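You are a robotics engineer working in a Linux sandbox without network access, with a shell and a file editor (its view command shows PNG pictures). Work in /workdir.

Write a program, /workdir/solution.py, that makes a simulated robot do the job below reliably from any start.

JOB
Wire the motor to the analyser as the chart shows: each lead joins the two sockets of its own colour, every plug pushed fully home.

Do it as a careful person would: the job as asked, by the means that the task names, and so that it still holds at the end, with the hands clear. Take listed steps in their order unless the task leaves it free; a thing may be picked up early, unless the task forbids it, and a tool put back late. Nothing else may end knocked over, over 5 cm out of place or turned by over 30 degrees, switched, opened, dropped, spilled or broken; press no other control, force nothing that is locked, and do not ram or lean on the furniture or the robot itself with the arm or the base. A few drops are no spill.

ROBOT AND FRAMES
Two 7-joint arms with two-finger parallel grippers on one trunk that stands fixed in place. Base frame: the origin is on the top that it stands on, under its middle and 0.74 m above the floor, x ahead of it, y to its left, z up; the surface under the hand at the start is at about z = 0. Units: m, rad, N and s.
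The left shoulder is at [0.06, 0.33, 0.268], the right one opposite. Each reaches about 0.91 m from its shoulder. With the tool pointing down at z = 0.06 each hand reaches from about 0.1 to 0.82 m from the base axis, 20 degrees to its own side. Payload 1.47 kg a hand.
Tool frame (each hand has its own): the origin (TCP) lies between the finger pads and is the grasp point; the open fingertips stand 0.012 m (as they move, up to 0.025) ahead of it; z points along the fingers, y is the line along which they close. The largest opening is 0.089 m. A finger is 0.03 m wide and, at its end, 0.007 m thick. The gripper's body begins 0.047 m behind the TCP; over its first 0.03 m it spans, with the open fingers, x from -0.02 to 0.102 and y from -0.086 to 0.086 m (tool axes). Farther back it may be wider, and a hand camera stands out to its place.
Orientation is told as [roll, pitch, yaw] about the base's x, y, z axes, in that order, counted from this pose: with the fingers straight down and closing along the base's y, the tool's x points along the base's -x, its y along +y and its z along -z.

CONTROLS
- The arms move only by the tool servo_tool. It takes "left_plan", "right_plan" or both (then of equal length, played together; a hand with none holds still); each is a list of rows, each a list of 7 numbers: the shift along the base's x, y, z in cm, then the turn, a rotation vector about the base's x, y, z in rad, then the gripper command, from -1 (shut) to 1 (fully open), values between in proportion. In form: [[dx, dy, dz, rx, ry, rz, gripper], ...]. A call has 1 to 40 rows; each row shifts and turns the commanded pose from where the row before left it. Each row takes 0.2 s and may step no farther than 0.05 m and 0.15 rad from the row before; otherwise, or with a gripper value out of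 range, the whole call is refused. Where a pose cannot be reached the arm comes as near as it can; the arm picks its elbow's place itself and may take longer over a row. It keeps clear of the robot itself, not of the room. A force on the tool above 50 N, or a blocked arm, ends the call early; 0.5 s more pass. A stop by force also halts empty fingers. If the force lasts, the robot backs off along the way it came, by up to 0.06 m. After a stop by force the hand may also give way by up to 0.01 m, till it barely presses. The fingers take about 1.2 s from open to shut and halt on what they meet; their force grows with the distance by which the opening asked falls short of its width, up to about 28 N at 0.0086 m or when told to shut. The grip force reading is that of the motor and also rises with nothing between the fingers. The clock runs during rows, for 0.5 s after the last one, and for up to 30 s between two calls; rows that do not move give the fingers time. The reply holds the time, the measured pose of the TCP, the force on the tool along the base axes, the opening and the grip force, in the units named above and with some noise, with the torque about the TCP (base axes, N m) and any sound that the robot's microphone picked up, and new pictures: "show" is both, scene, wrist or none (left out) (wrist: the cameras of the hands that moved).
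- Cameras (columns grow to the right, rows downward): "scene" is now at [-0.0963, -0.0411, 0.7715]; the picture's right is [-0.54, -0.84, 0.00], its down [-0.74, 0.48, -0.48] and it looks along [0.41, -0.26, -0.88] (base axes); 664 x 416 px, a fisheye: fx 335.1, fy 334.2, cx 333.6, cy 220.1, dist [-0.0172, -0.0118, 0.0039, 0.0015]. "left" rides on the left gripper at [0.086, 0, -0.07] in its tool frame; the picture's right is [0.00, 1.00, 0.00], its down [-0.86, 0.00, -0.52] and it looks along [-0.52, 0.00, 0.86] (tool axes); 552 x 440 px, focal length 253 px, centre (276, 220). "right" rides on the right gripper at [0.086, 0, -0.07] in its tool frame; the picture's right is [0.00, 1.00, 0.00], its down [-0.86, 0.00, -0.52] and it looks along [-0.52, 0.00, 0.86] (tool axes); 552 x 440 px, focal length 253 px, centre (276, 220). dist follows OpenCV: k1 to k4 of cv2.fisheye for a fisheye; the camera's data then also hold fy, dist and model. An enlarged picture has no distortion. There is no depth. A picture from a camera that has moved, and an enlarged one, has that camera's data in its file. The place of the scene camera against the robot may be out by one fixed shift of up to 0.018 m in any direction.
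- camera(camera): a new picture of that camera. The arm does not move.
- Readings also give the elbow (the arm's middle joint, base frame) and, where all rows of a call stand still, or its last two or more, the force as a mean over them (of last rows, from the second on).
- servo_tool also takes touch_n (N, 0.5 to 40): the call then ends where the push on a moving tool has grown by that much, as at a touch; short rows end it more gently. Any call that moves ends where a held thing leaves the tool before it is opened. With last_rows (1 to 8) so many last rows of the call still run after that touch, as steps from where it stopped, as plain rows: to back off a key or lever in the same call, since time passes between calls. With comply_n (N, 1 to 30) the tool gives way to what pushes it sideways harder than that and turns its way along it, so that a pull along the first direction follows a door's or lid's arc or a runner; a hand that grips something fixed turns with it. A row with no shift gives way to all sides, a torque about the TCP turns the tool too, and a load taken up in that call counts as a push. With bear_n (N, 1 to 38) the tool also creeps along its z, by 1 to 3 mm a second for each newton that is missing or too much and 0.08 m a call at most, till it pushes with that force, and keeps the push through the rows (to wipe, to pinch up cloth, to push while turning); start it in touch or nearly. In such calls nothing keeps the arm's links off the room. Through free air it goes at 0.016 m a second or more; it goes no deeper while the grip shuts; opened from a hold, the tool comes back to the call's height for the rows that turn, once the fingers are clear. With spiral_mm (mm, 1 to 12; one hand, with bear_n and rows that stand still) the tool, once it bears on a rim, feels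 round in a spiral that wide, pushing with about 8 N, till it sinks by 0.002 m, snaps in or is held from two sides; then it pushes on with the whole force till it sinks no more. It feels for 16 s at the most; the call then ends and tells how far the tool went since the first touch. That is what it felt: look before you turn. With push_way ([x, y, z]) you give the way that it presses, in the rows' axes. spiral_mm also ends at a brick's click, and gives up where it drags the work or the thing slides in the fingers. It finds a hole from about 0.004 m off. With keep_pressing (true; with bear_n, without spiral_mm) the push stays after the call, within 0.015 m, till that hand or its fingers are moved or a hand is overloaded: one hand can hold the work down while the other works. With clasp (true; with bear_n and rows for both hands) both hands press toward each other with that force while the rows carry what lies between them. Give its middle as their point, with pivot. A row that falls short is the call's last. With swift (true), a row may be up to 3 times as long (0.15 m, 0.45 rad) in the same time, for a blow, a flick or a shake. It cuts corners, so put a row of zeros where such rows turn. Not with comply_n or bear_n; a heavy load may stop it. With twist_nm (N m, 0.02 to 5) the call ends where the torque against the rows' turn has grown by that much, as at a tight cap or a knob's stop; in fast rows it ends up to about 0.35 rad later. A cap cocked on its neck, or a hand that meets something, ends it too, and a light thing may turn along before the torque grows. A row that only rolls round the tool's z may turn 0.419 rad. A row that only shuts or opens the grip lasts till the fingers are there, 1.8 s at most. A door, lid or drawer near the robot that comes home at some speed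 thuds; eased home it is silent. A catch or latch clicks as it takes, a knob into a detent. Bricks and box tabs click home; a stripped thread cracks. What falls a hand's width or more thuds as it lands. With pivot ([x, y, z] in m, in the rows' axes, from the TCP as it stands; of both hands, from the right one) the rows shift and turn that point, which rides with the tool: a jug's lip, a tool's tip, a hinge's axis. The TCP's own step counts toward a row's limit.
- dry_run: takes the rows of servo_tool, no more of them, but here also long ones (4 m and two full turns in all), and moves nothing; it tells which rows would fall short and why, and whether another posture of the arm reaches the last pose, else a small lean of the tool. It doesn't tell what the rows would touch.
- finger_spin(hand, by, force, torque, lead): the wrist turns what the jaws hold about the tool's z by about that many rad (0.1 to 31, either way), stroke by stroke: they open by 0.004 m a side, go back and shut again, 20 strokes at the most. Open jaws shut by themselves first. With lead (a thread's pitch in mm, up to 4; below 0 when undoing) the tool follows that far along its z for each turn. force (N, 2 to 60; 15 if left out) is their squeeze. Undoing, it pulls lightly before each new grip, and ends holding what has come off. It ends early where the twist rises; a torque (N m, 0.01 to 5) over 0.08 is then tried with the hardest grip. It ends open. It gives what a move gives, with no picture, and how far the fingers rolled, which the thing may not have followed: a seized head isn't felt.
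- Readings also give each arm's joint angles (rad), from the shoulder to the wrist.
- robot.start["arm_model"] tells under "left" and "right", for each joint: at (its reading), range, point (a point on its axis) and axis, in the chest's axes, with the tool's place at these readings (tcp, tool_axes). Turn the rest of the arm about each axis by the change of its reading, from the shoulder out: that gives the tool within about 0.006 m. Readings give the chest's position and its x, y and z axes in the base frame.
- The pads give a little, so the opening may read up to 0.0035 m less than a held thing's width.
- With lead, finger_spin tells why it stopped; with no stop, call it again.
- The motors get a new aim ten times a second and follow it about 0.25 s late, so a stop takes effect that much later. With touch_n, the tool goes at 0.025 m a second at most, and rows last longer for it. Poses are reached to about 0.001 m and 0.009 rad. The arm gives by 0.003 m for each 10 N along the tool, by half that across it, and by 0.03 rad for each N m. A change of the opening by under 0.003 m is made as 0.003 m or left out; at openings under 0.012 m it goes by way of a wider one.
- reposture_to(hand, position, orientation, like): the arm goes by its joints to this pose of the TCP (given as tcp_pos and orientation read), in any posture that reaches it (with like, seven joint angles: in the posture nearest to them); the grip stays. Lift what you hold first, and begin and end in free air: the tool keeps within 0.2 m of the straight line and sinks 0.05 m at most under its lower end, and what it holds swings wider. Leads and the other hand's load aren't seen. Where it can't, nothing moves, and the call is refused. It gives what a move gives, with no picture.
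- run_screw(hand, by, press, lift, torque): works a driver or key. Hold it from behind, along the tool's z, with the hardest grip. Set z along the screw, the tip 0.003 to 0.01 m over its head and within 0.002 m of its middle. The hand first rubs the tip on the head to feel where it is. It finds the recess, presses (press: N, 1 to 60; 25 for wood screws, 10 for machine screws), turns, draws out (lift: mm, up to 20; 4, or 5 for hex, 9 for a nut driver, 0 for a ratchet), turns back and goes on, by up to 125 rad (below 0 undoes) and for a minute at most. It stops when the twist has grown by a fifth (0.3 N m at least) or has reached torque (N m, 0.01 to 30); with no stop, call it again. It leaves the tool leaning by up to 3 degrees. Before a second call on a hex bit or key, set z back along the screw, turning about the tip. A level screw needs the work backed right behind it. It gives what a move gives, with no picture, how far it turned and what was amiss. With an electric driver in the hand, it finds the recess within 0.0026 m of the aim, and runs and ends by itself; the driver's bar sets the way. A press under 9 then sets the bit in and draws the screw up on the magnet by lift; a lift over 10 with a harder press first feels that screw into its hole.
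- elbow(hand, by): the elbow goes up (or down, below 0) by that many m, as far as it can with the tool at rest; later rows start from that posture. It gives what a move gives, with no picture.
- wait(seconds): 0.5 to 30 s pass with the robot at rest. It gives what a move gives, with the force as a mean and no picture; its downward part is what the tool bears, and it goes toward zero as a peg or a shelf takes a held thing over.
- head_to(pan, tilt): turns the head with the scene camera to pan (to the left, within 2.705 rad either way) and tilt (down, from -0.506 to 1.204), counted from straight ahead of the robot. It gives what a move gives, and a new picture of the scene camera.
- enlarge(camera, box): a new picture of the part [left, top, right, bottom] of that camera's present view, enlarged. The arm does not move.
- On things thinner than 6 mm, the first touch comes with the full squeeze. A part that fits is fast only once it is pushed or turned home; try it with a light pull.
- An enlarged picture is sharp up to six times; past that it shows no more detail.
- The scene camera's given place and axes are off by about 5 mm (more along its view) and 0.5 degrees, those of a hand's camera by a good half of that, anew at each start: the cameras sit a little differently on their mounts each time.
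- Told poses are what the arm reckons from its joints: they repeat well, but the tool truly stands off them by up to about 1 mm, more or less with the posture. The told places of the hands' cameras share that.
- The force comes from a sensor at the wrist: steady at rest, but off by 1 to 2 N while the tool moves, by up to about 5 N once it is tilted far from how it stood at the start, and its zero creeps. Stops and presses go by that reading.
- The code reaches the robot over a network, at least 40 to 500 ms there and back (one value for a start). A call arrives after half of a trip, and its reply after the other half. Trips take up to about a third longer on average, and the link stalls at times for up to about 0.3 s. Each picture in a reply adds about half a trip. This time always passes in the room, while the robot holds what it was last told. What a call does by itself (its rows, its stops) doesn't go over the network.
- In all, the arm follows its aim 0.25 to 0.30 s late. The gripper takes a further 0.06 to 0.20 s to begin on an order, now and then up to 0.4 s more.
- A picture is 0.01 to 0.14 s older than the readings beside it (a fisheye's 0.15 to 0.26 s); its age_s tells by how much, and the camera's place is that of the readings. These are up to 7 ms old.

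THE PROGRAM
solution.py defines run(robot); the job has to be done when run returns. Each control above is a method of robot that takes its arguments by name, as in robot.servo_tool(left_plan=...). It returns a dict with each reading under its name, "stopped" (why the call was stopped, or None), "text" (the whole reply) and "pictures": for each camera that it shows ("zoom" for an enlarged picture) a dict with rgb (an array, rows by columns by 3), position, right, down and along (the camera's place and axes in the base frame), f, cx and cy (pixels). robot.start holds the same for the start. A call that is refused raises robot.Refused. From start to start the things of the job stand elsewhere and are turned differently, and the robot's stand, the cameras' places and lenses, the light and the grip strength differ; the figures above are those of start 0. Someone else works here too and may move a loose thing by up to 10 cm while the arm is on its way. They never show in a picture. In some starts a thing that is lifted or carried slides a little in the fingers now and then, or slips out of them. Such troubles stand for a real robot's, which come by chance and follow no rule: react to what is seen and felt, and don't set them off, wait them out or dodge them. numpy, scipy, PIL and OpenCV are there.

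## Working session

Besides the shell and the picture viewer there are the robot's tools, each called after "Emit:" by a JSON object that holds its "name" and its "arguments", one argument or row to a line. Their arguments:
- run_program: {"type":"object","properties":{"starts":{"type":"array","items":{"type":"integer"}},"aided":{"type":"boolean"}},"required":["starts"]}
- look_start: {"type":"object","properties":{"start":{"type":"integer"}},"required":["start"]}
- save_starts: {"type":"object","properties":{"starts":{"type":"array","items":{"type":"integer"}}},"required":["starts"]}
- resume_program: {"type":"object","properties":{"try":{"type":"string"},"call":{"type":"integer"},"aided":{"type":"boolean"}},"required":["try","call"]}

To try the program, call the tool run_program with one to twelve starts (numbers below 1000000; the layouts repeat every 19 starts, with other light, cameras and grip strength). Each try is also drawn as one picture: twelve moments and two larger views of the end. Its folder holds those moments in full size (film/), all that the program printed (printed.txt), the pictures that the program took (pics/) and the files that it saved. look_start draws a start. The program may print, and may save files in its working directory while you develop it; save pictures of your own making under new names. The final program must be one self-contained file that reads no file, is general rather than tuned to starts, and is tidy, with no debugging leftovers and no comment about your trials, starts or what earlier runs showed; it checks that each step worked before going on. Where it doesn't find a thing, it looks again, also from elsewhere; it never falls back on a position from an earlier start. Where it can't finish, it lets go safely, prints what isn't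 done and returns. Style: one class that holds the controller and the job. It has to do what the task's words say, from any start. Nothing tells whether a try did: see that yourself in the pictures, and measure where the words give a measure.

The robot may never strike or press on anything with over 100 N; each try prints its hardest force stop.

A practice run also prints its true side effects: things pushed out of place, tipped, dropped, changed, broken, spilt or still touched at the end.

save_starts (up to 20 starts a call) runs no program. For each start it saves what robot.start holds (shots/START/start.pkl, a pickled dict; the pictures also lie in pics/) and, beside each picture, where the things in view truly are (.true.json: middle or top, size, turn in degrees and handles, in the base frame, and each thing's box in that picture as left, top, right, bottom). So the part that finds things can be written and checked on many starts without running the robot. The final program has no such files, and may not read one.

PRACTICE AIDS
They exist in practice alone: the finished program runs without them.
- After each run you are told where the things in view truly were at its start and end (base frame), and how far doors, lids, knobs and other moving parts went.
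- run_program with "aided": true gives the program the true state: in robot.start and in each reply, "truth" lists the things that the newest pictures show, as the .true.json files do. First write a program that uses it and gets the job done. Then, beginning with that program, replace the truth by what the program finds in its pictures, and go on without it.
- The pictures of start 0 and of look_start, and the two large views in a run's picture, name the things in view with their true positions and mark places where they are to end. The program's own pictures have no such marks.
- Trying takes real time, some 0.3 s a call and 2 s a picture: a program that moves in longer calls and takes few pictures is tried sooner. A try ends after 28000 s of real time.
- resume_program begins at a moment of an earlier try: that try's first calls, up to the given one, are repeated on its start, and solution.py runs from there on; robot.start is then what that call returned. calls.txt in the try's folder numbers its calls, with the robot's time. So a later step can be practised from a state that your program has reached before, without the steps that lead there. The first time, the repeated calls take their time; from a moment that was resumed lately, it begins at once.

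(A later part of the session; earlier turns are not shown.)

```bash
cd /workdir; ls; ls dev dev/parts tmp runs | head -120; wc -l dev/parts/*.py
```

```text
build.sh
dev
mont.py
pics
runs
shots
show.py
solution.py
start0
tmp
dev:
__pycache__
data.py
devrun.py
job.py
kin.py
kin0.py
lib0.py
lib1.py
parts
vis0.py

dev/parts:
00_head.py
05_things.py
10_geometry.py
12_views.py
14_vision.py
16_plugs.py
20_class.py
30_arm.py
40_look.py
45_survey.py
50_find.py
55_plan.py
60_handle.py
70_job.py

runs:
002_start0
003_start0
004_start0
005_start0
006_start0
006_start19
007_start19
008_start19
009_start19
010_start19
011_start19
012_start19
013_start20
013_start21
013_start22
013_start23
014_start20
014_start21
014_start22
014_start26
015_start26
016_start13
017_start13
018_start13

tmp:
a.py
a.txt
b.txt
ba.py
m.png
m0.png
m12.png
m18.png
m6.png
t1.py
t2.py
t3.py
t4.py
t5.py
t6.py
t7.py
t8.py
   51 dev/parts/00_head.py
   32 dev/parts/05_things.py
   79 dev/parts/10_geometry.py
   25 dev/parts/12_views.py
  191 dev/parts/14_vision.py
   45 dev/parts/16_plugs.py
   23 dev/parts/20_class.py
  218 dev/parts/30_arm.py
   33 dev/parts/40_look.py
  111 dev/parts/45_survey.py
   88 dev/parts/50_find.py
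  146 dev/parts/55_plan.py
  132 dev/parts/60_handle.py
   88 dev/parts/70_job.py
 1262 total
```

```bash
cd /workdir; cat dev/parts/00*.py dev/parts/05*.py dev/parts/10*.py dev/parts/12*.py dev/parts/14*.py
```

```text
"""Wires the motor to the analyser: every lead into the two sockets of its colour."""
from itertools import permutations
from types import SimpleNamespace

import cv2
import numpy as np
from scipy.spatial.transform import Rotation

HANDS = ("left", "right")
UP = np.array([0.0, 0.0, 1.0])

# The arm at zero angles, from its shoulder.
MIRROR = {"left": -1.0, "right": 1.0}
ELBOW = np.array([0.0525, 0.0, 0.293])
WRIST = np.array([-0.025, 0.0, 0.6355])
TCP = np.array([-0.101, 0.0, 0.8823])
JOINT_POINTS = np.array([[0, 0, 0], [0, 0, 0], [0, 0, 0], ELBOW, WRIST, WRIST, TCP])
TOOL_AT_ZERO = np.diag([-1.0, -1.0, 1.0])
TOOL_DOWN = np.diag([-1.0, 1.0, -1.0])
PARKED = np.array([0.5, -0.2, -0.45, 1.7, -0.1, 1.65, -1.5])

# Balls that fill the links (link, x, y, z, radius) and the gripper's body (tool x, y, z, radius).
LINK_BALLS = np.array([
    [0, 0, 0, -0.245, 0.065], [0, 0, 0, -0.19, 0.052], [0, 0, 0, -0.14, 0.052],
    [1, 0, 0, -0.08, 0.054], [1, 0, 0, 0, 0.056], [1, 0, 0.05, 0, 0.052],
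    [2, 0, 0.09, 0, 0.055], [2, 0, 0.09, 0.06, 0.052], [2, 0, 0.085, 0.125, 0.055],
    [2, 0, 0.01, 0.135, 0.054], [2, 0, 0, 0.19, 0.05],
    [3, 0.015, 0, 0.24, 0.052], [3, 0.0525, 0, 0.293, 0.054],
    [4, 0.0525, -0.075, 0.293, 0.052], [4, 0.015, -0.075, 0.345, 0.05],
    [4, -0.025, -0.07, 0.395, 0.052], [4, -0.025, -0.01, 0.41, 0.048],
    [5, -0.025, 0, 0.47, 0.044], [5, -0.025, -0.01, 0.52, 0.046],
    [5, -0.025, -0.045, 0.575, 0.04], [5, -0.025, -0.055, 0.6355, 0.044],
    [6, -0.025, 0, 0.6355, 0.046], [6, -0.101, 0, 0.62, 0.046],
    [6, -0.09, 0, 0.665, 0.048], [6, -0.101, 0, 0.71, 0.043]])
HAND_BALLS = np.array([
    [0, 0.018, -0.135, 0.039], [0, -0.018, -0.135, 0.039], [0, 0.022, -0.1, 0.036], [0, -0.022, -0.1, 0.036],
    [0, 0.024, -0.068, 0.033], [0, -0.024, -0.068, 0.033], [0, 0.05, -0.165, 0.012], [0, -0.05, -0.165, 0.012],
    [-0.046, 0, -0.095, 0.018], [-0.046, 0, -0.11, 0.018], [0.093, 0, -0.082, 0.021], [0.06, 0, -0.105, 0.014],
    [0, 0.055, -0.045, 0.014], [0, -0.055, -0.045, 0.014], [0, 0.03, -0.028, 0.016], [0, -0.03, -0.028, 0.016]])
BALL_LINK = np.r_[LINK_BALLS[:, 0].astype(int), np.full(len(HAND_BALLS), 7)]
BALL_RADIUS = np.r_[LINK_BALLS[:, 4], HAND_BALLS[:, 3]]
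BALL_MARGIN = np.where(BALL_LINK < 7, 0.02, 0.006)
SELF_PAIRS = np.nonzero((BALL_LINK[:, None] <= 2) & (BALL_LINK[None, :] >= 5))

# The gripper: the middles of the pads' round tip corners, and balls that fill a finger (y from its pad).
FULL_WIDTH = 0.0888
PAD_CORNERS = np.array([[-0.011, 0.0, 0.021], [0.011, 0.0, 0.021]])
FINGER_BALLS = np.array([[x, 0.0045, z, 0.0045] for x in (-0.011, 0, 0.011) for z in (0.021, 0.012, 0.002, -0.01)]
                        + [[0, 0.008, z, 0.009] for z in (0.003, -0.008)])
CAMERA_PLACE = np.array([0.086, 0.0, -0.07])

# The camera post between the arms, and the height below which cords may arch.
POST_BOXES = [((-0.05, -0.05, 0), (0.045, 0.05, 0.05)), ((-0.1, -0.035, 0.05), (0.068, 0.035, 0.115)),
              ((-0.16, -0.035, 0.1), (0.02, 0.035, 0.9))]
CORD_HEIGHT = 0.16

# The rig, from the middle of its foot: x away from the row of sockets, y toward the motor.
FACE = 0.044
ROW = -0.037
ROUND_SOCKETS = {"motor": (0.125, 0.095, 0.065), "analyser": (-0.064, -0.094, -0.124)}
FLAT_SOCKETS = {"motor": 0.0325, "analyser": -0.032}
RIG_BOXES = [((-0.072, -0.155, 0), (0.072, 0.155, 0.008)), ((-0.063, -0.146, 0), (0.06, 0.146, FACE)),
             ((0.005, 0.05, 0), (0.06, 0.15, 0.053))]

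# The chart: half its width, the length of its board, and how far that leans back.
CHART_HALF, CHART_LENGTH, CHART_LEAN = 0.21, 0.283, 0.36

# Hue of each paint in degrees: where it starts, is sure, stops being sure and ends.
HUES = {"blue": (190, 203, 240, 255), "yellow": (37, 43, 64, 74), "orange": (4, 10, 33, 39),
        "gold": (15, 28, 62, 80), "green": (85, 105, 170, 185)}
PHASES = ("blue", "yellow", "orange")

LEADS = ("black", "blue", "orange", "yellow")
PIN = {"black": 0.009, "blue": 0.014, "yellow": 0.014, "orange": 0.014}

# How far edges are looked for, step by step, from a rough and from a good guess.
ROUGH = (0.008, 0.006, 0.005, 0.004, 0.003, 0.002, 0.0012)
NEAR = (0.004, 0.003, 0.002, 0.0012, 0.0008)

# Angles between the fingers and the pin, for putting a plug in and for moving it to a better place.
SLANTS = np.radians([35, 43, 28])
STEEP = np.radians([90, 70, 105])
AMPLE = 0.006

def unit(v):
    v = np.asarray(v, float)
    return v / np.maximum(np.linalg.norm(v, axis=-1, keepdims=True), 1e-12)


def about(axis, angle):
    """Rotation matrices about the x, y or z axis (0, 1, 2), for any array of angles."""
    angle = np.asarray(angle, float)
    out = np.zeros(angle.shape + (3, 3))
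    i, j = (axis + 1) % 3, (axis + 2) % 3
    out[..., axis, axis] = 1
    out[..., i, i] = out[..., j, j] = np.cos(angle)
    out[..., j, i] = np.sin(angle)
    out[..., i, j] = -out[..., j, i]
    return out


def apply(R, v):
    return (R @ np.asarray(v, float)[..., None])[..., 0]


def turned(vector):
    return Rotation.from_rotvec(vector).as_matrix()


def turn_between(a, b):
    return Rotation.from_matrix(b @ a.T).as_rotvec()


def joined(outer, inner):
    """The pose `inner`, given in the axes of the pose `outer`, in those that `outer` is given in."""
    return outer[0] + outer[1] @ inner[0], outer[1] @ inner[1]


def inverse(pose):
    return -pose[1].T @ pose[0], pose[1].T


def raised(pose, height):
    return pose[0] + height * UP, pose[1]


def wrapped(angle):
    return (angle + np.pi) % (2 * np.pi) - np.pi


def heading(v):
    return np.arctan2(v[1], v[0])


def tool_axes(yaw, lean):
    """Fingers leaning toward the camera's side, which faces the robot at yaw 0."""
    return about(2, yaw) @ about(1, lean) @ TOOL_DOWN


def box(low, high, origin=(0, 0, 0), axes=np.eye(3)):
    low, high = np.array(low, float), np.array(high, float)
    return origin + axes @ (low + high) / 2, axes, (high - low) / 2


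def box_gap(points, boxes):
    """Signed distance from each point to the nearest box."""
    gap = np.full(points.shape[:-1], np.inf)
    for centre, axes, half in boxes:
        out = np.abs((points - centre) @ axes) - half
        gap = np.minimum(gap, np.sqrt((np.maximum(out, 0) ** 2).sum(-1)) + np.minimum(out.max(-1), 0))
    return gap


def steps(poses, shift, turn):
    """The straight way through the poses in short steps, without the first pose."""
    out = []
    for (p0, R0), (p1, R1) in zip(poses, poses[1:]):
        w = turn_between(R0, R1)
        n = int(np.ceil(max(np.linalg.norm(p1 - p0) / shift, np.linalg.norm(w) / turn, 1e-6)))
        out += [(p0 + (p1 - p0) * t, turned(w * t) @ R0) for t in np.arange(1, n + 1) / n]
    return out


def project(view, points):
    x, y, z = np.moveaxis((points - view["position"]) @ view["axes"], -1, 0)
    if view.get("model") == "fisheye":
        r = np.maximum(np.hypot(x, y), 1e-9)
        angle = np.arctan2(r, z)
        scale = angle * np.polyval(np.r_[view["dist"][::-1], 1], angle ** 2) / r
    else:
        scale = 1 / np.maximum(z, 1e-6)
    return np.stack([view["f"] * x * scale + view["cx"], view.get("fy", view["f"]) * y * scale + view["cy"]], -1)


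def corrected(view, error):
    """The view with its camera shifted and turned on its mount."""
    mount = view["mount"]
    return dict(view, position=view["position"] + mount @ error[:3], axes=turned(mount @ error[3:]) @ view["axes"])


def sample(view, points, image=None):
    """What the picture shows at points of the room; NaN outside the picture."""
    uv = (project(view, points) - 0.5).astype(np.float32).reshape(-1, points.shape[-2], 2)
    image = view["image"] if image is None else image
    out = cv2.remap(image, np.clip(uv, -9, 9999), None, cv2.INTER_LINEAR, borderValue=(np.nan,) * 3)
    return out.reshape(points.shape[:-1] + image.shape[2:])


def ramp(value, start, end):
    return np.clip((value - start) / (end - start), 0, 1)


def paint(colours, name):
    """How surely colours (red, green, blue from 0 to 1) are of a paint; 0 where nothing is seen."""
    flat = np.nan_to_num(colours, nan=1.0).astype(np.float32).reshape(-1, 1, 3)
    hue, saturation, value = cv2.cvtColor(flat, cv2.COLOR_RGB2HSV).reshape(-1, 3).T.reshape((3,) + colours.shape[:-1])

    def hued(name):
        a, b, c, d = HUES[name]
        return ramp(hue, a, b) * ramp(hue, d, c)

    green = hued("green") * ramp(saturation, 0.08, 0.2) * ramp(saturation * value, 0.02, 0.05)
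    vivid = ramp(saturation, 0.3, 0.5) * ramp(saturation * value, 0.1, 0.2)
    if name == "green":
        return green
    if name == "black":
        return ramp(value, 0.5, 0.3) * (1 - green) * (1 - vivid)
    if name == "silver":
        return ramp(value, 0.08, 0.2) * (1 - green) * (1 - vivid)
    if name == "white":
        return ramp(value, 0.4, 0.6) * ramp(saturation, 0.3, 0.18)
    if name == "vivid":
        return vivid * (1 - green)
    if name == "gold":
        return hued(name) * ramp(saturation, 0.1, 0.3)
    return hued(name) * vivid


def circle(corners):
    angles = (np.arange(corners) + 0.5) * 2 * np.pi / corners
    return np.column_stack([np.cos(angles), np.sin(angles)])


def oblong(half_x, half_y, rounding):
    return np.sign(circle(12)) * (half_x - rounding, half_y - rounding) + rounding * circle(12)


def solid(*sections):
    """The corners of a convex part from its cross-sections, each a z and an outline."""
    return np.array([(x, y, z) for z, outline in sections for x, y in outline])


def plug_parts(lead):
    """A plug from the middle of its shoulder, z along the pin and y across its wider side."""
    if lead == "black":
        body, tongue = oblong(0.006, 0.0085, 0.001), oblong(0.00225, 0.006, 0.0003)
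        return [(solid((-0.024, body), (0, body)), lead),
                (solid((-0.034, 0.0026 * circle(12)), (-0.024, 0.004 * circle(12))), lead),
                (solid((0, tongue), (0.0075, tongue), (0.009, tongue * (0.6, 0.9))), "silver")]
    body, pin = 0.00704 * circle(8), 0.00175 * circle(12)
    return [(solid((-0.024, body), (0, body)), lead),
            (solid((-0.034, 0.0026 * circle(12)), (-0.024, 0.004 * circle(12))), lead),
            (solid((0, pin), (0.012, pin), (0.014, 0.5 * pin)), "gold")]


def rig_parts():
    """The marks on the rig's white faces."""
    marks = [((ROW, y), 0.00925 * circle(24), "vivid") for places in ROUND_SOCKETS.values() for y in places]
    marks += [((ROW, y), oblong(0.008, 0.0115, 0.002), "black") for y in FLAT_SOCKETS.values()]
    marks += [((x, -0.128), 0.005 * circle(16), "black") for x in (0.0195, 0.0415)]
    marks += [((0.031, -0.066), oblong(0.0205, 0.046, 0.0001), "black")]
    return [(solid((FACE, outline + middle)), name) for middle, outline, name in marks]


def outline(view, parts, pose):
    """Points on a thing's outline in a view: their places on the thing, outward normals and parts' numbers."""
    p, R = pose
    pixel = np.linalg.norm(p - view["position"]) / view["f"]
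    hulls = []
    for corners, _ in parts:
        uv = project(view, corners @ R.T + p).clip(-1e4, 1e4).astype(np.float32)
        order = cv2.convexHull(uv, returnPoints=False)[:, 0]
        way = np.roll(uv[order], -1, 0) - uv[order]
        hulls.append((corners[order], uv[order], np.linalg.norm(way, axis=1), unit(way)[:, ::-1] * (1, -1)))
    found = []
    for k, (corners, uv, length, normal) in enumerate(hulls):
        ends = np.cumsum(length)
        at = np.arange(0.5, ends[-1], max(0.001 / pixel, 1.5))
        side = np.searchsorted(ends, at)
        back = ((ends[side] - at) / np.maximum(length[side], 1e-9))[:, None]
        after = (side + 1) % len(uv)
        spots = uv[after] + back * (uv[side] - uv[after])
        clear = np.ones(len(at), bool)
        for _, other, _, outward in hulls[:k] + hulls[k + 1:]:
            clear &= (spots @ outward.T - (other * outward).sum(1)).max(1) > 0.0004 / pixel
        points = corners[after] + back * (corners[side] - corners[after])
        found.append((points[clear], normal[side][clear], np.full(clear.sum(), k)))
    return [np.concatenate(column) for column in zip(*found)]


def edges(view, parts, pose, reach):
    """Looks across a thing's outline for its true edge. Gives points, normals, the edge's pixels and its strength."""
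    points, normals, part = outline(view, parts, pose)
    placed = points @ pose[1].T + pose[0]
    uv = project(view, placed)
    seen = ((uv > 3) & (uv < np.array(view["image"].shape[1::-1]) - 3)).all(1)
    points, normals, part, uv = points[seen], normals[seen], part[seen], uv[seen]
    if not seen.any():
        return points, normals, uv, np.zeros(0), 1.0
    pixel = np.linalg.norm(placed[seen] - view["position"], axis=1).mean() / view["f"]
    step = max(reach / pixel / 10, 0.5)
    span, half = max(int(reach / pixel / step), 3), int(np.clip(np.ceil(1.5 / step), 2, 3))
    across = np.arange(-span - half, span + half + 1) * step
    grid = (uv[:, None, None] - 0.5 + across[:, None, None] * normals[:, None, None]
            + max(step, 0.7) * np.array([[-1], [0], [1]]) * (normals[:, ::-1] * (1, -1))[:, None, None])
    profile = cv2.remap(view["image"], grid.astype(np.float32).reshape(len(uv), -1, 2), None, cv2.INTER_LINEAR,
                        borderMode=cv2.BORDER_REPLICATE).reshape(len(uv), -1, 3, 3).mean(2)
    window = np.lib.stride_tricks.sliding_window_view(profile, half, axis=1).mean(-1)
    inner, outer = window[:, :-half - 1], window[:, half + 1:]
    change = np.linalg.norm(inner - outer, axis=-1)
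    gate = np.zeros_like(change)
    for name in {name for _, name in parts}:
        mine = np.isin(part, [k for k, (_, other) in enumerate(parts) if other == name])
        if mine.any():
            alike = 0.6 if name in ("gold", "silver") else 0.95
            gate[mine] = paint(inner[mine], name) * (1 - alike * paint(outer[mine], name))
    near = cv2.dilate(gate, np.ones((1, 3)))
    peak = change >= cv2.dilate(change, np.ones((1, 3)))
    strength = near * peak * ramp(change, 0.02, 0.2)
    rows = np.arange(len(uv))
    best = (strength * np.exp(-0.5 * np.linspace(-1, 1, 2 * span + 1) ** 2))[:, 1:-1].argmax(1) + 1
    before, top, after = (change[rows, best + k] for k in (-1, 0, 1))
    offset = best - span + np.clip(0.5 * (before - after) / np.minimum(before - 2 * top + after, -1e-6), -0.5, 0.5)
    return points, normals, uv + step * offset[:, None] * normals, strength[rows, best], pixel


def fit(arrange, spread, reaches=NEAR):
    """Moves models onto the edges in pictures.

    arrange(x) lists (view, parts, pose) for the parameters x, which are near zero within `spread`.
    Gives x and, for each entry of the list, the share of its outline that was found in place.
    """
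    spread = np.asarray(spread, float)
    x = np.zeros(len(spread))
    for reach in reaches:
        matches = [edges(*entry, reach) for entry in arrange(x)]

        def misses(x):
            return np.concatenate([
                ((project(view, points @ R.T + p) - found) * normals).sum(1) * pixel
                for (view, _, (p, R)), (points, normals, found, _, pixel) in zip(arrange(x), matches)])

        miss = misses(x)
        slope = np.column_stack([(misses(x + 1e-3 * nudge) - miss) / 1e-3 for nudge in np.diag(spread)])
        strength = np.concatenate([m[3] for m in matches])
        noise = np.concatenate([np.full(len(m[3]), 0.00015 + 0.3 * m[4]) for m in matches])
        change = np.zeros(len(x))
        scale = np.maximum(0.25 * reach, noise)
        for _ in range(8):
            weight = 0.15 * strength / (scale * noise) / (1 + ((miss + slope @ change) / scale) ** 2)
            change = -np.linalg.solve(slope.T * weight @ slope + np.eye(len(x)), slope.T @ (weight * miss) + x / spread)
        x = x + change * spread
    good = strength * np.exp(-0.5 * ((miss + slope @ change) / (1.3 * noise)) ** 2)
    shares = np.split(good, np.cumsum([len(m[3]) for m in matches])[:-1])
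    return x, [share.sum() / max(len(share), 40) for share in shares]


def nudged(pose, x):
    """A pose shifted by x[:3] and turned by x[3:6], both along its own axes."""
    return pose[0] + pose[1] @ x[:3], pose[1] @ turned(x[3:6])


def stencil(res, *patches):
    """A pattern from patches (x from, x to, y from, y to, value); later ones cover earlier ones."""
    reach = np.abs(np.array(patches)[:, :4]).reshape(-1, 2, 2).max((0, 2))
    x, y = np.meshgrid(*(np.arange(-n, n + 1) * res for n in np.ceil(reach / res)), indexing="ij")
    pattern = np.zeros(x.shape, np.float32)
    for x0, x1, y0, y1, value in patches:
        pattern[(x >= x0) & (x <= x1) & (y >= y0) & (y <= y1)] = value
    return np.where(pattern > 0, pattern / pattern[pattern > 0].sum(), pattern / -pattern[pattern < 0].sum())


def level_grid(middle, half, res):
    x, y = np.meshgrid(*(np.arange(-h, h, res) for h in half), indexing="ij")
    return np.stack([x, y, 0 * x], -1) + middle


def search(plan, pattern, yaws):
    """For each cell of a plan, the best score of a pattern turned about its middle, and the yaw of that."""
    size = int(np.hypot(*pattern.shape)) // 2 * 2 + 1
    scores = []
    for yaw in yaws:
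        warp = cv2.getRotationMatrix2D((np.array(pattern.shape[::-1]) - 1) / 2, np.degrees(yaw), 1)
        warp[:, 2] += (size - np.array(pattern.shape[::-1])) / 2
        kernel = cv2.warpAffine(pattern, warp, (size, size))
        scores.append(cv2.filter2D(plan.astype(np.float32), -1, kernel, borderType=cv2.BORDER_CONSTANT))
    return np.max(scores, 0), np.asarray(yaws)[np.argmax(scores, 0)]
```

```bash
cd /workdir; cat dev/parts/16*.py dev/parts/20*.py dev/parts/30*.py dev/parts/40*.py
```

```text
def plug_axes(direction, roll=0.0):
    """Axes of a plug whose pin points that way: x upward, y level but for the roll."""
    across = unit(np.cross(direction, UP + 1e-6))
    return np.column_stack([np.cross(across, direction), across, direction]) @ about(2, roll)


def rest_height(parts, axes):
    return -min((corners @ axes[2]).min() for corners, _ in parts)


def finger_hulls(width):
    """Convex parts of the gripper that its own camera sees, in tool axes."""
    hulls = [[(x, y, z) for x in (-0.04, 0.036) for y in (-0.06, 0.06) for z in (-0.06, -0.04)]]
    for side in (-1, 1):
        inner = width / 2 - 0.001
        finger = [(inner, -0.02), (inner, 0.026), (inner + 0.01, 0.026), (inner + 0.017, 0.02), (inner + 0.02, -0.03)]
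        links = [(inner, -0.012), (inner + 0.02, -0.012), (0.088, -0.05), (0.01, -0.05)]
        hulls += [[(x, side * y, z) for x in (-0.017, 0.017) for y, z in part] for part in (finger, links)]
    return [np.array(hull) for hull in hulls]


def box_corners(centre, axes, half):
    return centre + np.array([(x, y, z) for x in (-1, 1) for y in (-1, 1) for z in (-1, 1)]) * half @ axes.T


def likeness(maps, lead, middles, directions):
    """How well plugs with these body middles and pin directions agree with the paint maps of views."""
    half = 0.0085 if lead == "black" else 0.0065
    pin = 0.004 if lead == "black" else 0.0
    inside = [(s, t * half) for s in (-0.009, -0.003, 0.003, 0.009) for t in (-0.65, 0, 0.65)]
    inside += [(-0.015, -0.002), (-0.015, 0.002), (-0.019, 0), (-0.023, 0), (-0.028, 0)]
    outside = [(s, t * (half + 0.003)) for s in (-0.009, 0, 0.009) for t in (-1, 1)]
    outside += [(s, t) for s in (-0.019, 0.017, 0.021) for t in (-0.006, 0.006)] + [(0.031, 0), (0.035, 0)]
    metal = [(s, t * pin) for s in (0.016, 0.019) for t in (-1, 1)]
    s, t = np.array(inside + outside + metal).T
    a, b = len(inside), len(inside) + len(outside)
    score = 0
    for view, colours in maps:
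        side = unit(np.cross(directions, middles - view["position"]))
        points = middles[:, None] + s[:, None] * directions[:, None] + t[:, None] * side[:, None]
        seen = np.nan_to_num(sample(view, points, colours))
        score = score + seen[:, :a, 0].mean(1) - seen[:, a:b, 0].mean(1) + 0.25 * seen[:, b:, 1].mean(1)
    return score / len(maps)


class Wiring:
    def __init__(self, robot):
        self.robot = robot
        self.now = robot.start
        model = robot.start["arm_model"]
        self.shoulder = {h: np.add(robot.start["chest position"], model[h]["point"][0]) for h in HANDS}
        self.limits = {h: np.array(model[h]["range"]) for h in HANDS}
        self.opening = {h: FULL_WIDTH for h in HANDS}
        self.snapped = False
        self.mount_error = {camera: np.zeros(6) for camera in (*HANDS, "scene")}
        self.last_view = {camera: self.as_view(camera, robot.start["pictures"][camera]) for camera in HANDS}
        self.room = [box(low, high) for low, high in POST_BOXES]
        self.rig = None
        self.sockets = {}
        self.plugged = []
        self.loose = {}
        self.shown_by = {}
        self.table = self.bench = None

    def socket_pose(self, name, rig=None):
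        origin, axes = rig or self.rig
        return origin + axes @ (ROW, self.sockets[name], FACE), axes

    # ------------------------------------------------------------------ arm model

    def frames(self, hand, q):
        q = np.asarray(q, float)
        R = np.broadcast_to(np.eye(3), q.shape[:-1] + (3, 3))
        t = np.broadcast_to(self.shoulder[hand], q.shape[:-1] + (3,))
        Rs, ts = [R], [t]
        for i, point in enumerate(JOINT_POINTS):
            after = R @ (about(1, q[..., i]) if i % 2 else about(2, MIRROR[hand] * q[..., i]))
            t = t + (R - after) @ point
            R = after
            Rs.append(R)
            ts.append(t)
        return np.stack(Rs, -3), np.stack(ts, -2)

    def forward(self, hand, q):
        R, t = self.frames(hand, q)
        return R[..., 7, :, :] @ TCP + t[..., 7, :], R[..., 7, :, :] @ TOOL_AT_ZERO

    def balls(self, hand, q):
        R, t = self.frames(hand, q)
        local = np.vstack([LINK_BALLS[:, 1:4] * [1, MIRROR[hand], 1], TCP + HAND_BALLS[:, :3] @ TOOL_AT_ZERO])
        return apply(R[..., BALL_LINK, :, :], local) + t[..., BALL_LINK, :]

    def postures(self, hand, p, R, step=0.06):
        """All sets of joint angles that reach a pose, sampled along the last joint."""
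        s = MIRROR[hand]
        low, high = self.limits[hand].T
        q7 = np.tile(np.arange(low[6], high[6], step), 4)
        branch, flip = np.repeat([[1, -1, 1, -1], [1, 1, -1, -1]], len(q7) // 4, axis=1)
        R6 = R @ TOOL_AT_ZERO @ about(2, -s * q7)
        reach = p + R6 @ (WRIST - TCP) - self.shoulder[hand]
        fore = WRIST - ELBOW
        a, b = np.linalg.norm(ELBOW), np.linalg.norm(fore)
        with np.errstate(invalid="ignore", divide="ignore"):
            q4 = np.arccos(((reach ** 2).sum(1) - a * a - b * b) / (2 * a * b))
            q4 += np.arctan2(ELBOW[0], ELBOW[2]) - np.arctan2(fore[0], fore[2])
            R4 = about(1, q4)
            u0, u = unit(ELBOW + R4 @ fore), unit(reach)
            cos = (R4[:, :, 2] * u0).sum(1)
            n0 = unit(R4[:, :, 2] - cos[:, None] * u0)
            along = (R6[:, :, 1] * u).sum(1)
            across = unit(R6[:, :, 1] - along[:, None] * u)
            c = -cos * along / np.sqrt((1 - cos ** 2) * (1 - along ** 2))
            n = c[:, None] * across + (branch * np.sqrt(1 - c * c))[:, None] * np.cross(u, across)
        R3 = np.stack([u, n, np.cross(u, n)], -1) @ np.stack([u0, n0, np.cross(u0, n0)], -2)
        rest = np.swapaxes(R3 @ R4, 1, 2) @ R6
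        q = np.column_stack([
            s * np.arctan2(flip * R3[:, 1, 2], flip * R3[:, 0, 2]), flip * np.arccos(np.clip(R3[:, 2, 2], -1, 1)),
            s * np.arctan2(flip * R3[:, 2, 1], -flip * R3[:, 2, 0]), q4,
            s * np.arctan2(-rest[:, 0, 1], rest[:, 1, 1]), np.arctan2(-rest[:, 2, 0], rest[:, 2, 2]), q7])
        return q[((q > low) & (q < high)).all(1)]

    def follow(self, hand, q, p, R):
        """The least joint motion from the postures q to a near pose, as the robot's servo makes it."""
        for _ in range(2):
            Rs, ts = self.frames(hand, q)
            tcp = Rs[..., 7, :, :] @ TCP + ts[..., 7, :]
            axes = np.stack([Rs[..., i, :, 1] if i % 2 else MIRROR[hand] * Rs[..., i, :, 2] for i in range(7)], -2)
            points = apply(Rs[..., :7, :, :], JOINT_POINTS) + ts[..., :7, :]
            Jt = np.concatenate([np.cross(axes, tcp[..., None, :] - points), axes], -1)
            D = R @ np.swapaxes(Rs[..., 7, :, :] @ TOOL_AT_ZERO, -1, -2)
            turn = (D - np.swapaxes(D, -1, -2))[..., [2, 0, 1], [1, 2, 0]] / 2
            miss = np.concatenate([p - tcp, turn], -1)[..., None]
            q = q + (Jt @ np.linalg.solve(np.swapaxes(Jt, -1, -2) @ Jt + 1e-5 * np.eye(6), miss))[..., 0]
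        return q

    def standing_plugs(self):
        return [box((-0.007, -0.008, 0), (0.007, 0.008, 0.036), *self.socket_pose(socket)) for socket in self.plugged]

    def obstacles(self):
        rig = [box(low, high, *self.rig) for low, high in RIG_BOXES] if self.rig else []
        return self.room + rig + self.standing_plugs()

    def clearance(self, hand, q, floor=0.0):
        """Room to spare in postures q (m): to the world, the other arm, the arm itself and the joints' ends."""
        balls = self.balls(hand, q)
        moving = BALL_LINK >= 2
        centres, reach = balls[..., moving, :], (BALL_RADIUS + BALL_MARGIN)[moving]
        other = HANDS[hand == "left"]
        others = self.balls(other, self.joints(other))
        apart = (centres ** 2).sum(-1)[..., None] - 2 * centres @ others.T + (others ** 2).sum(-1)
        gap = np.minimum(box_gap(centres, self.obstacles()), (np.sqrt(apart) - BALL_RADIUS - 0.02).min(-1))
        gap = np.minimum(gap, centres[..., 2] - floor * (BALL_LINK[moving] >= 5))
        i, j = SELF_PAIRS
        own = np.linalg.norm(balls[..., i, :] - balls[..., j, :], axis=-1) - BALL_RADIUS[i] - BALL_RADIUS[j] - 0.01
        low, high = self.limits[hand].T
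        ends = 0.15 * (np.minimum(q - low, high - q).min(-1) - 0.04)
        return np.minimum(np.minimum((gap - reach).min(-1), own.min(-1)), ends)

    def trace(self, hand, q, poses):
        """Plays a way of the tool from the postures q. Gives the postures at its end and the least clearance."""
        q = np.array(q, float, ndmin=2)
        least = self.clearance(hand, q)
        for p, R in steps(poses, 0.035, 0.2):
            live = np.flatnonzero(least > -0.03)
            if not len(live):
                break
            after = self.follow(hand, q[live], p, R)
            smooth = 0.2 * (0.55 - np.abs(after - q[live]).max(-1))
            least[live] = np.minimum(least[live], np.minimum(smooth, self.clearance(hand, after)))
            q[live] = after
        return q, least

    def free_air(self, hand, q):
        """Clearance of an empty hand that has to stay above the cords."""
        p, R = self.forward(hand, q)
        tips = p + 0.005 * R[..., 2]
        fingers = np.minimum(box_gap(tips, self.obstacles()) - 0.045, tips[..., 2] - 0.02 - CORD_HEIGHT)
        return np.minimum(self.clearance(hand, q, CORD_HEIGHT - 0.02), fingers)

    def route(self, hand, start, goal):
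        """Postures to pass on a free way by the joints, or None."""
        t = np.linspace(0, 1, 16)[:, None, None]
        need = min(0.005, *(self.free_air(hand, np.array([start, goal])) - 0.004))
        if self.free_air(hand, start + 0.5 * np.r_[t, t + 1] * (goal - start)).min() >= need:
            return [goal]
        rng = np.random.default_rng(0)
        for spread in (0.25, 0.5, 0.9):
            share = rng.uniform(0, 0.7, (80, 1))
            vias = (1 - share) * (start + goal) / 2 + share * PARKED + rng.normal(0, spread, (80, 7))
            vias = vias[self.free_air(hand, vias) > 0.015]
            for end in (start, goal):
                vias = vias[self.free_air(hand, end + t * (vias - end)).min(0) >= need]
            if len(vias):
                length = np.abs(vias - start).max(1) + np.abs(vias - goal).max(1)
                return [vias[length.argmin()], goal]
        return None

    # ------------------------------------------------------------------ moving

    def joints(self, hand):
        return np.array(self.now[hand + "_joint angles"])

    def pose(self, hand):
        turn = Rotation.from_euler("xyz", self.now[hand + "_orientation"]).as_matrix()
        return np.array(self.now[hand + "_tcp_pos"]), turn @ TOOL_DOWN

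    def force(self, hand):
        return np.array(self.now[hand + "_ft_force"])

    def width(self, hand):
        return self.now[hand + "_width"]

    def play(self, hand, rows, **options):
        """Runs rows of shift (m) and turn. Returns why they were stopped, if they were."""
        grip = float(np.clip(2 * self.opening[hand] / FULL_WIDTH - 1, -1, 1))
        rows = [[float(x) for x in (*np.multiply(row[:3], 100), *row[3:], grip)] for row in rows]
        for first in range(0, len(rows), 40):
            self.now = self.robot.servo_tool(**{hand + "_plan": rows[first:first + 40]}, **options)
            self.snapped |= "snap" in self.now["text"]
            if self.now["stopped"]:
                break
        return self.now["stopped"]

    def glide(self, hand, *poses, pace=0.03, touch=None):
        """Moves the tool through the poses if its way is free. Tells whether it met something, when it feels."""
        poses = [self.pose(hand), *poses]
        at_start = self.clearance(hand, self.joints(hand))
        if self.trace(hand, self.joints(hand), poses)[1][0] < min(-0.005, at_start - 0.002):
            raise RuntimeError("the arm's way is not free")
        way = poses[:1] + steps(poses, pace, min(0.14, 8 * pace))
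        rows = [np.r_[p1 - p0, turn_between(R0, R1)] for (p0, R0), (p1, R1) in zip(way, way[1:])]
        stopped = self.play(hand, rows, **({"touch_n": touch} if touch else {}))
        if stopped and touch and "as much as was asked" in stopped:
            return True
        if stopped:
            raise RuntimeError(stopped)
        if np.linalg.norm(self.pose(hand)[0] - poses[-1][0]) > 0.015:
            raise RuntimeError("the arm fell short")
        return False

    def shift(self, hand, by, **options):
        p, R = self.pose(hand)
        return self.glide(hand, (p + by, R), **options)

    def set_opening(self, hand, width):
        self.opening[hand] = width
        self.play(hand, [np.zeros(6)] * 2)

    def travel(self, hand, goal):
        """Takes the empty hand to a posture through free air."""
        way = self.route(hand, self.joints(hand), goal)
        if way is None:
            raise RuntimeError("no free way for the arm")
        for end in way:
            start = self.joints(hand)
            t = np.linspace(0, 1, 13)[:, None]
            tips = self.forward(hand, start + t * (end - start))[0]
            bow = np.linalg.norm(tips - tips[0] - t * (tips[-1] - tips[0]), axis=1).max()
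            sag = min(tips[0, 2], tips[-1, 2]) - tips[:, 2].min()
            parts = int(np.ceil(np.sqrt(max(bow / 0.15, sag / 0.035, 1e-6))))
            for q in np.linspace(start, end, parts + 1)[1:]:
                p, R = self.forward(hand, q)
                angles = Rotation.from_matrix(R @ TOOL_DOWN).as_euler("xyz")
                self.now = self.robot.reposture_to(
                    hand=hand, position=p.tolist(), orientation=angles.tolist(), like=q.tolist())
                if self.now["stopped"]:
                    raise RuntimeError(self.now["stopped"])

    def park(self, hand):
        if np.abs(self.joints(hand) - PARKED)[:6].max() > 0.1:
            self.travel(hand, np.r_[PARKED[:6], np.clip(self.joints(hand)[6], -2.6, 2.6)])

    def easiest(self, hand, postures, spare):
        """How good postures are: roomy first, then near to where the arm is."""
        away = np.abs(postures - self.joints(hand))
        return np.minimum(spare, 0.03) - 0.004 * away[:, :6].max(1) - 0.001 * away.sum(1)

    def go_to(self, hand, p, R):
        postures = self.postures(hand, p, R)
        spare = self.free_air(hand, postures)
        if not (spare > 0).any():
            return False
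        postures, spare = postures[spare > 0], spare[spare > 0]
        self.travel(hand, postures[self.easiest(hand, postures, spare).argmax()])
        return True

    # ------------------------------------------------------------------ pictures

    def as_view(self, camera, picture):
        view = dict(picture, camera=camera, position=np.array(picture["position"]),
                    axes=np.column_stack([picture["right"], picture["down"], picture["along"]]),
                    image=np.float32(picture["rgb"]) / 255, mount=np.eye(3))
        if camera in HANDS:
            view["tcp"], view["mount"] = self.pose(camera)
            view["width"] = self.width(camera)
        return corrected(view, self.mount_error[camera])

    def see(self, camera):
        self.last_view[camera] = self.as_view(camera, self.robot.camera(camera=camera)["pictures"][camera])
        return self.last_view[camera]

    def zoom(self, camera, target, size):
        """An enlarged view that spans `size` metres round a point."""
        whole = self.last_view[camera]
        if camera in HANDS:
            p, R = self.pose(camera)
            target = whole["tcp"] + whole["mount"] @ R.T @ (target - p)
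        limit = np.array(whole["image"].shape[1::-1])
        side = np.clip(size * whole["f"] / np.linalg.norm(target - whole["position"]), limit[0] / 6, limit[1])
        span = np.array([side, side * limit[1] / limit[0] if camera in HANDS else side])
        corner = np.clip(project(whole, target) - span / 2, 0, limit - span)
        reply = self.robot.enlarge(camera=camera, box=[int(x) for x in (*corner, *(corner + span))])
        return self.as_view(camera, reply["pictures"]["zoom"])

    def look_from(self, hand, target, yaw, distance=0.3):
        """Brings the hand's camera over a point, with the fingers down and out of its sight."""
        R = tool_axes(yaw, 0)
        return self.go_to(hand, target - R @ (CAMERA_PLACE + distance * unit((-0.42, 0, 1))), R)
```

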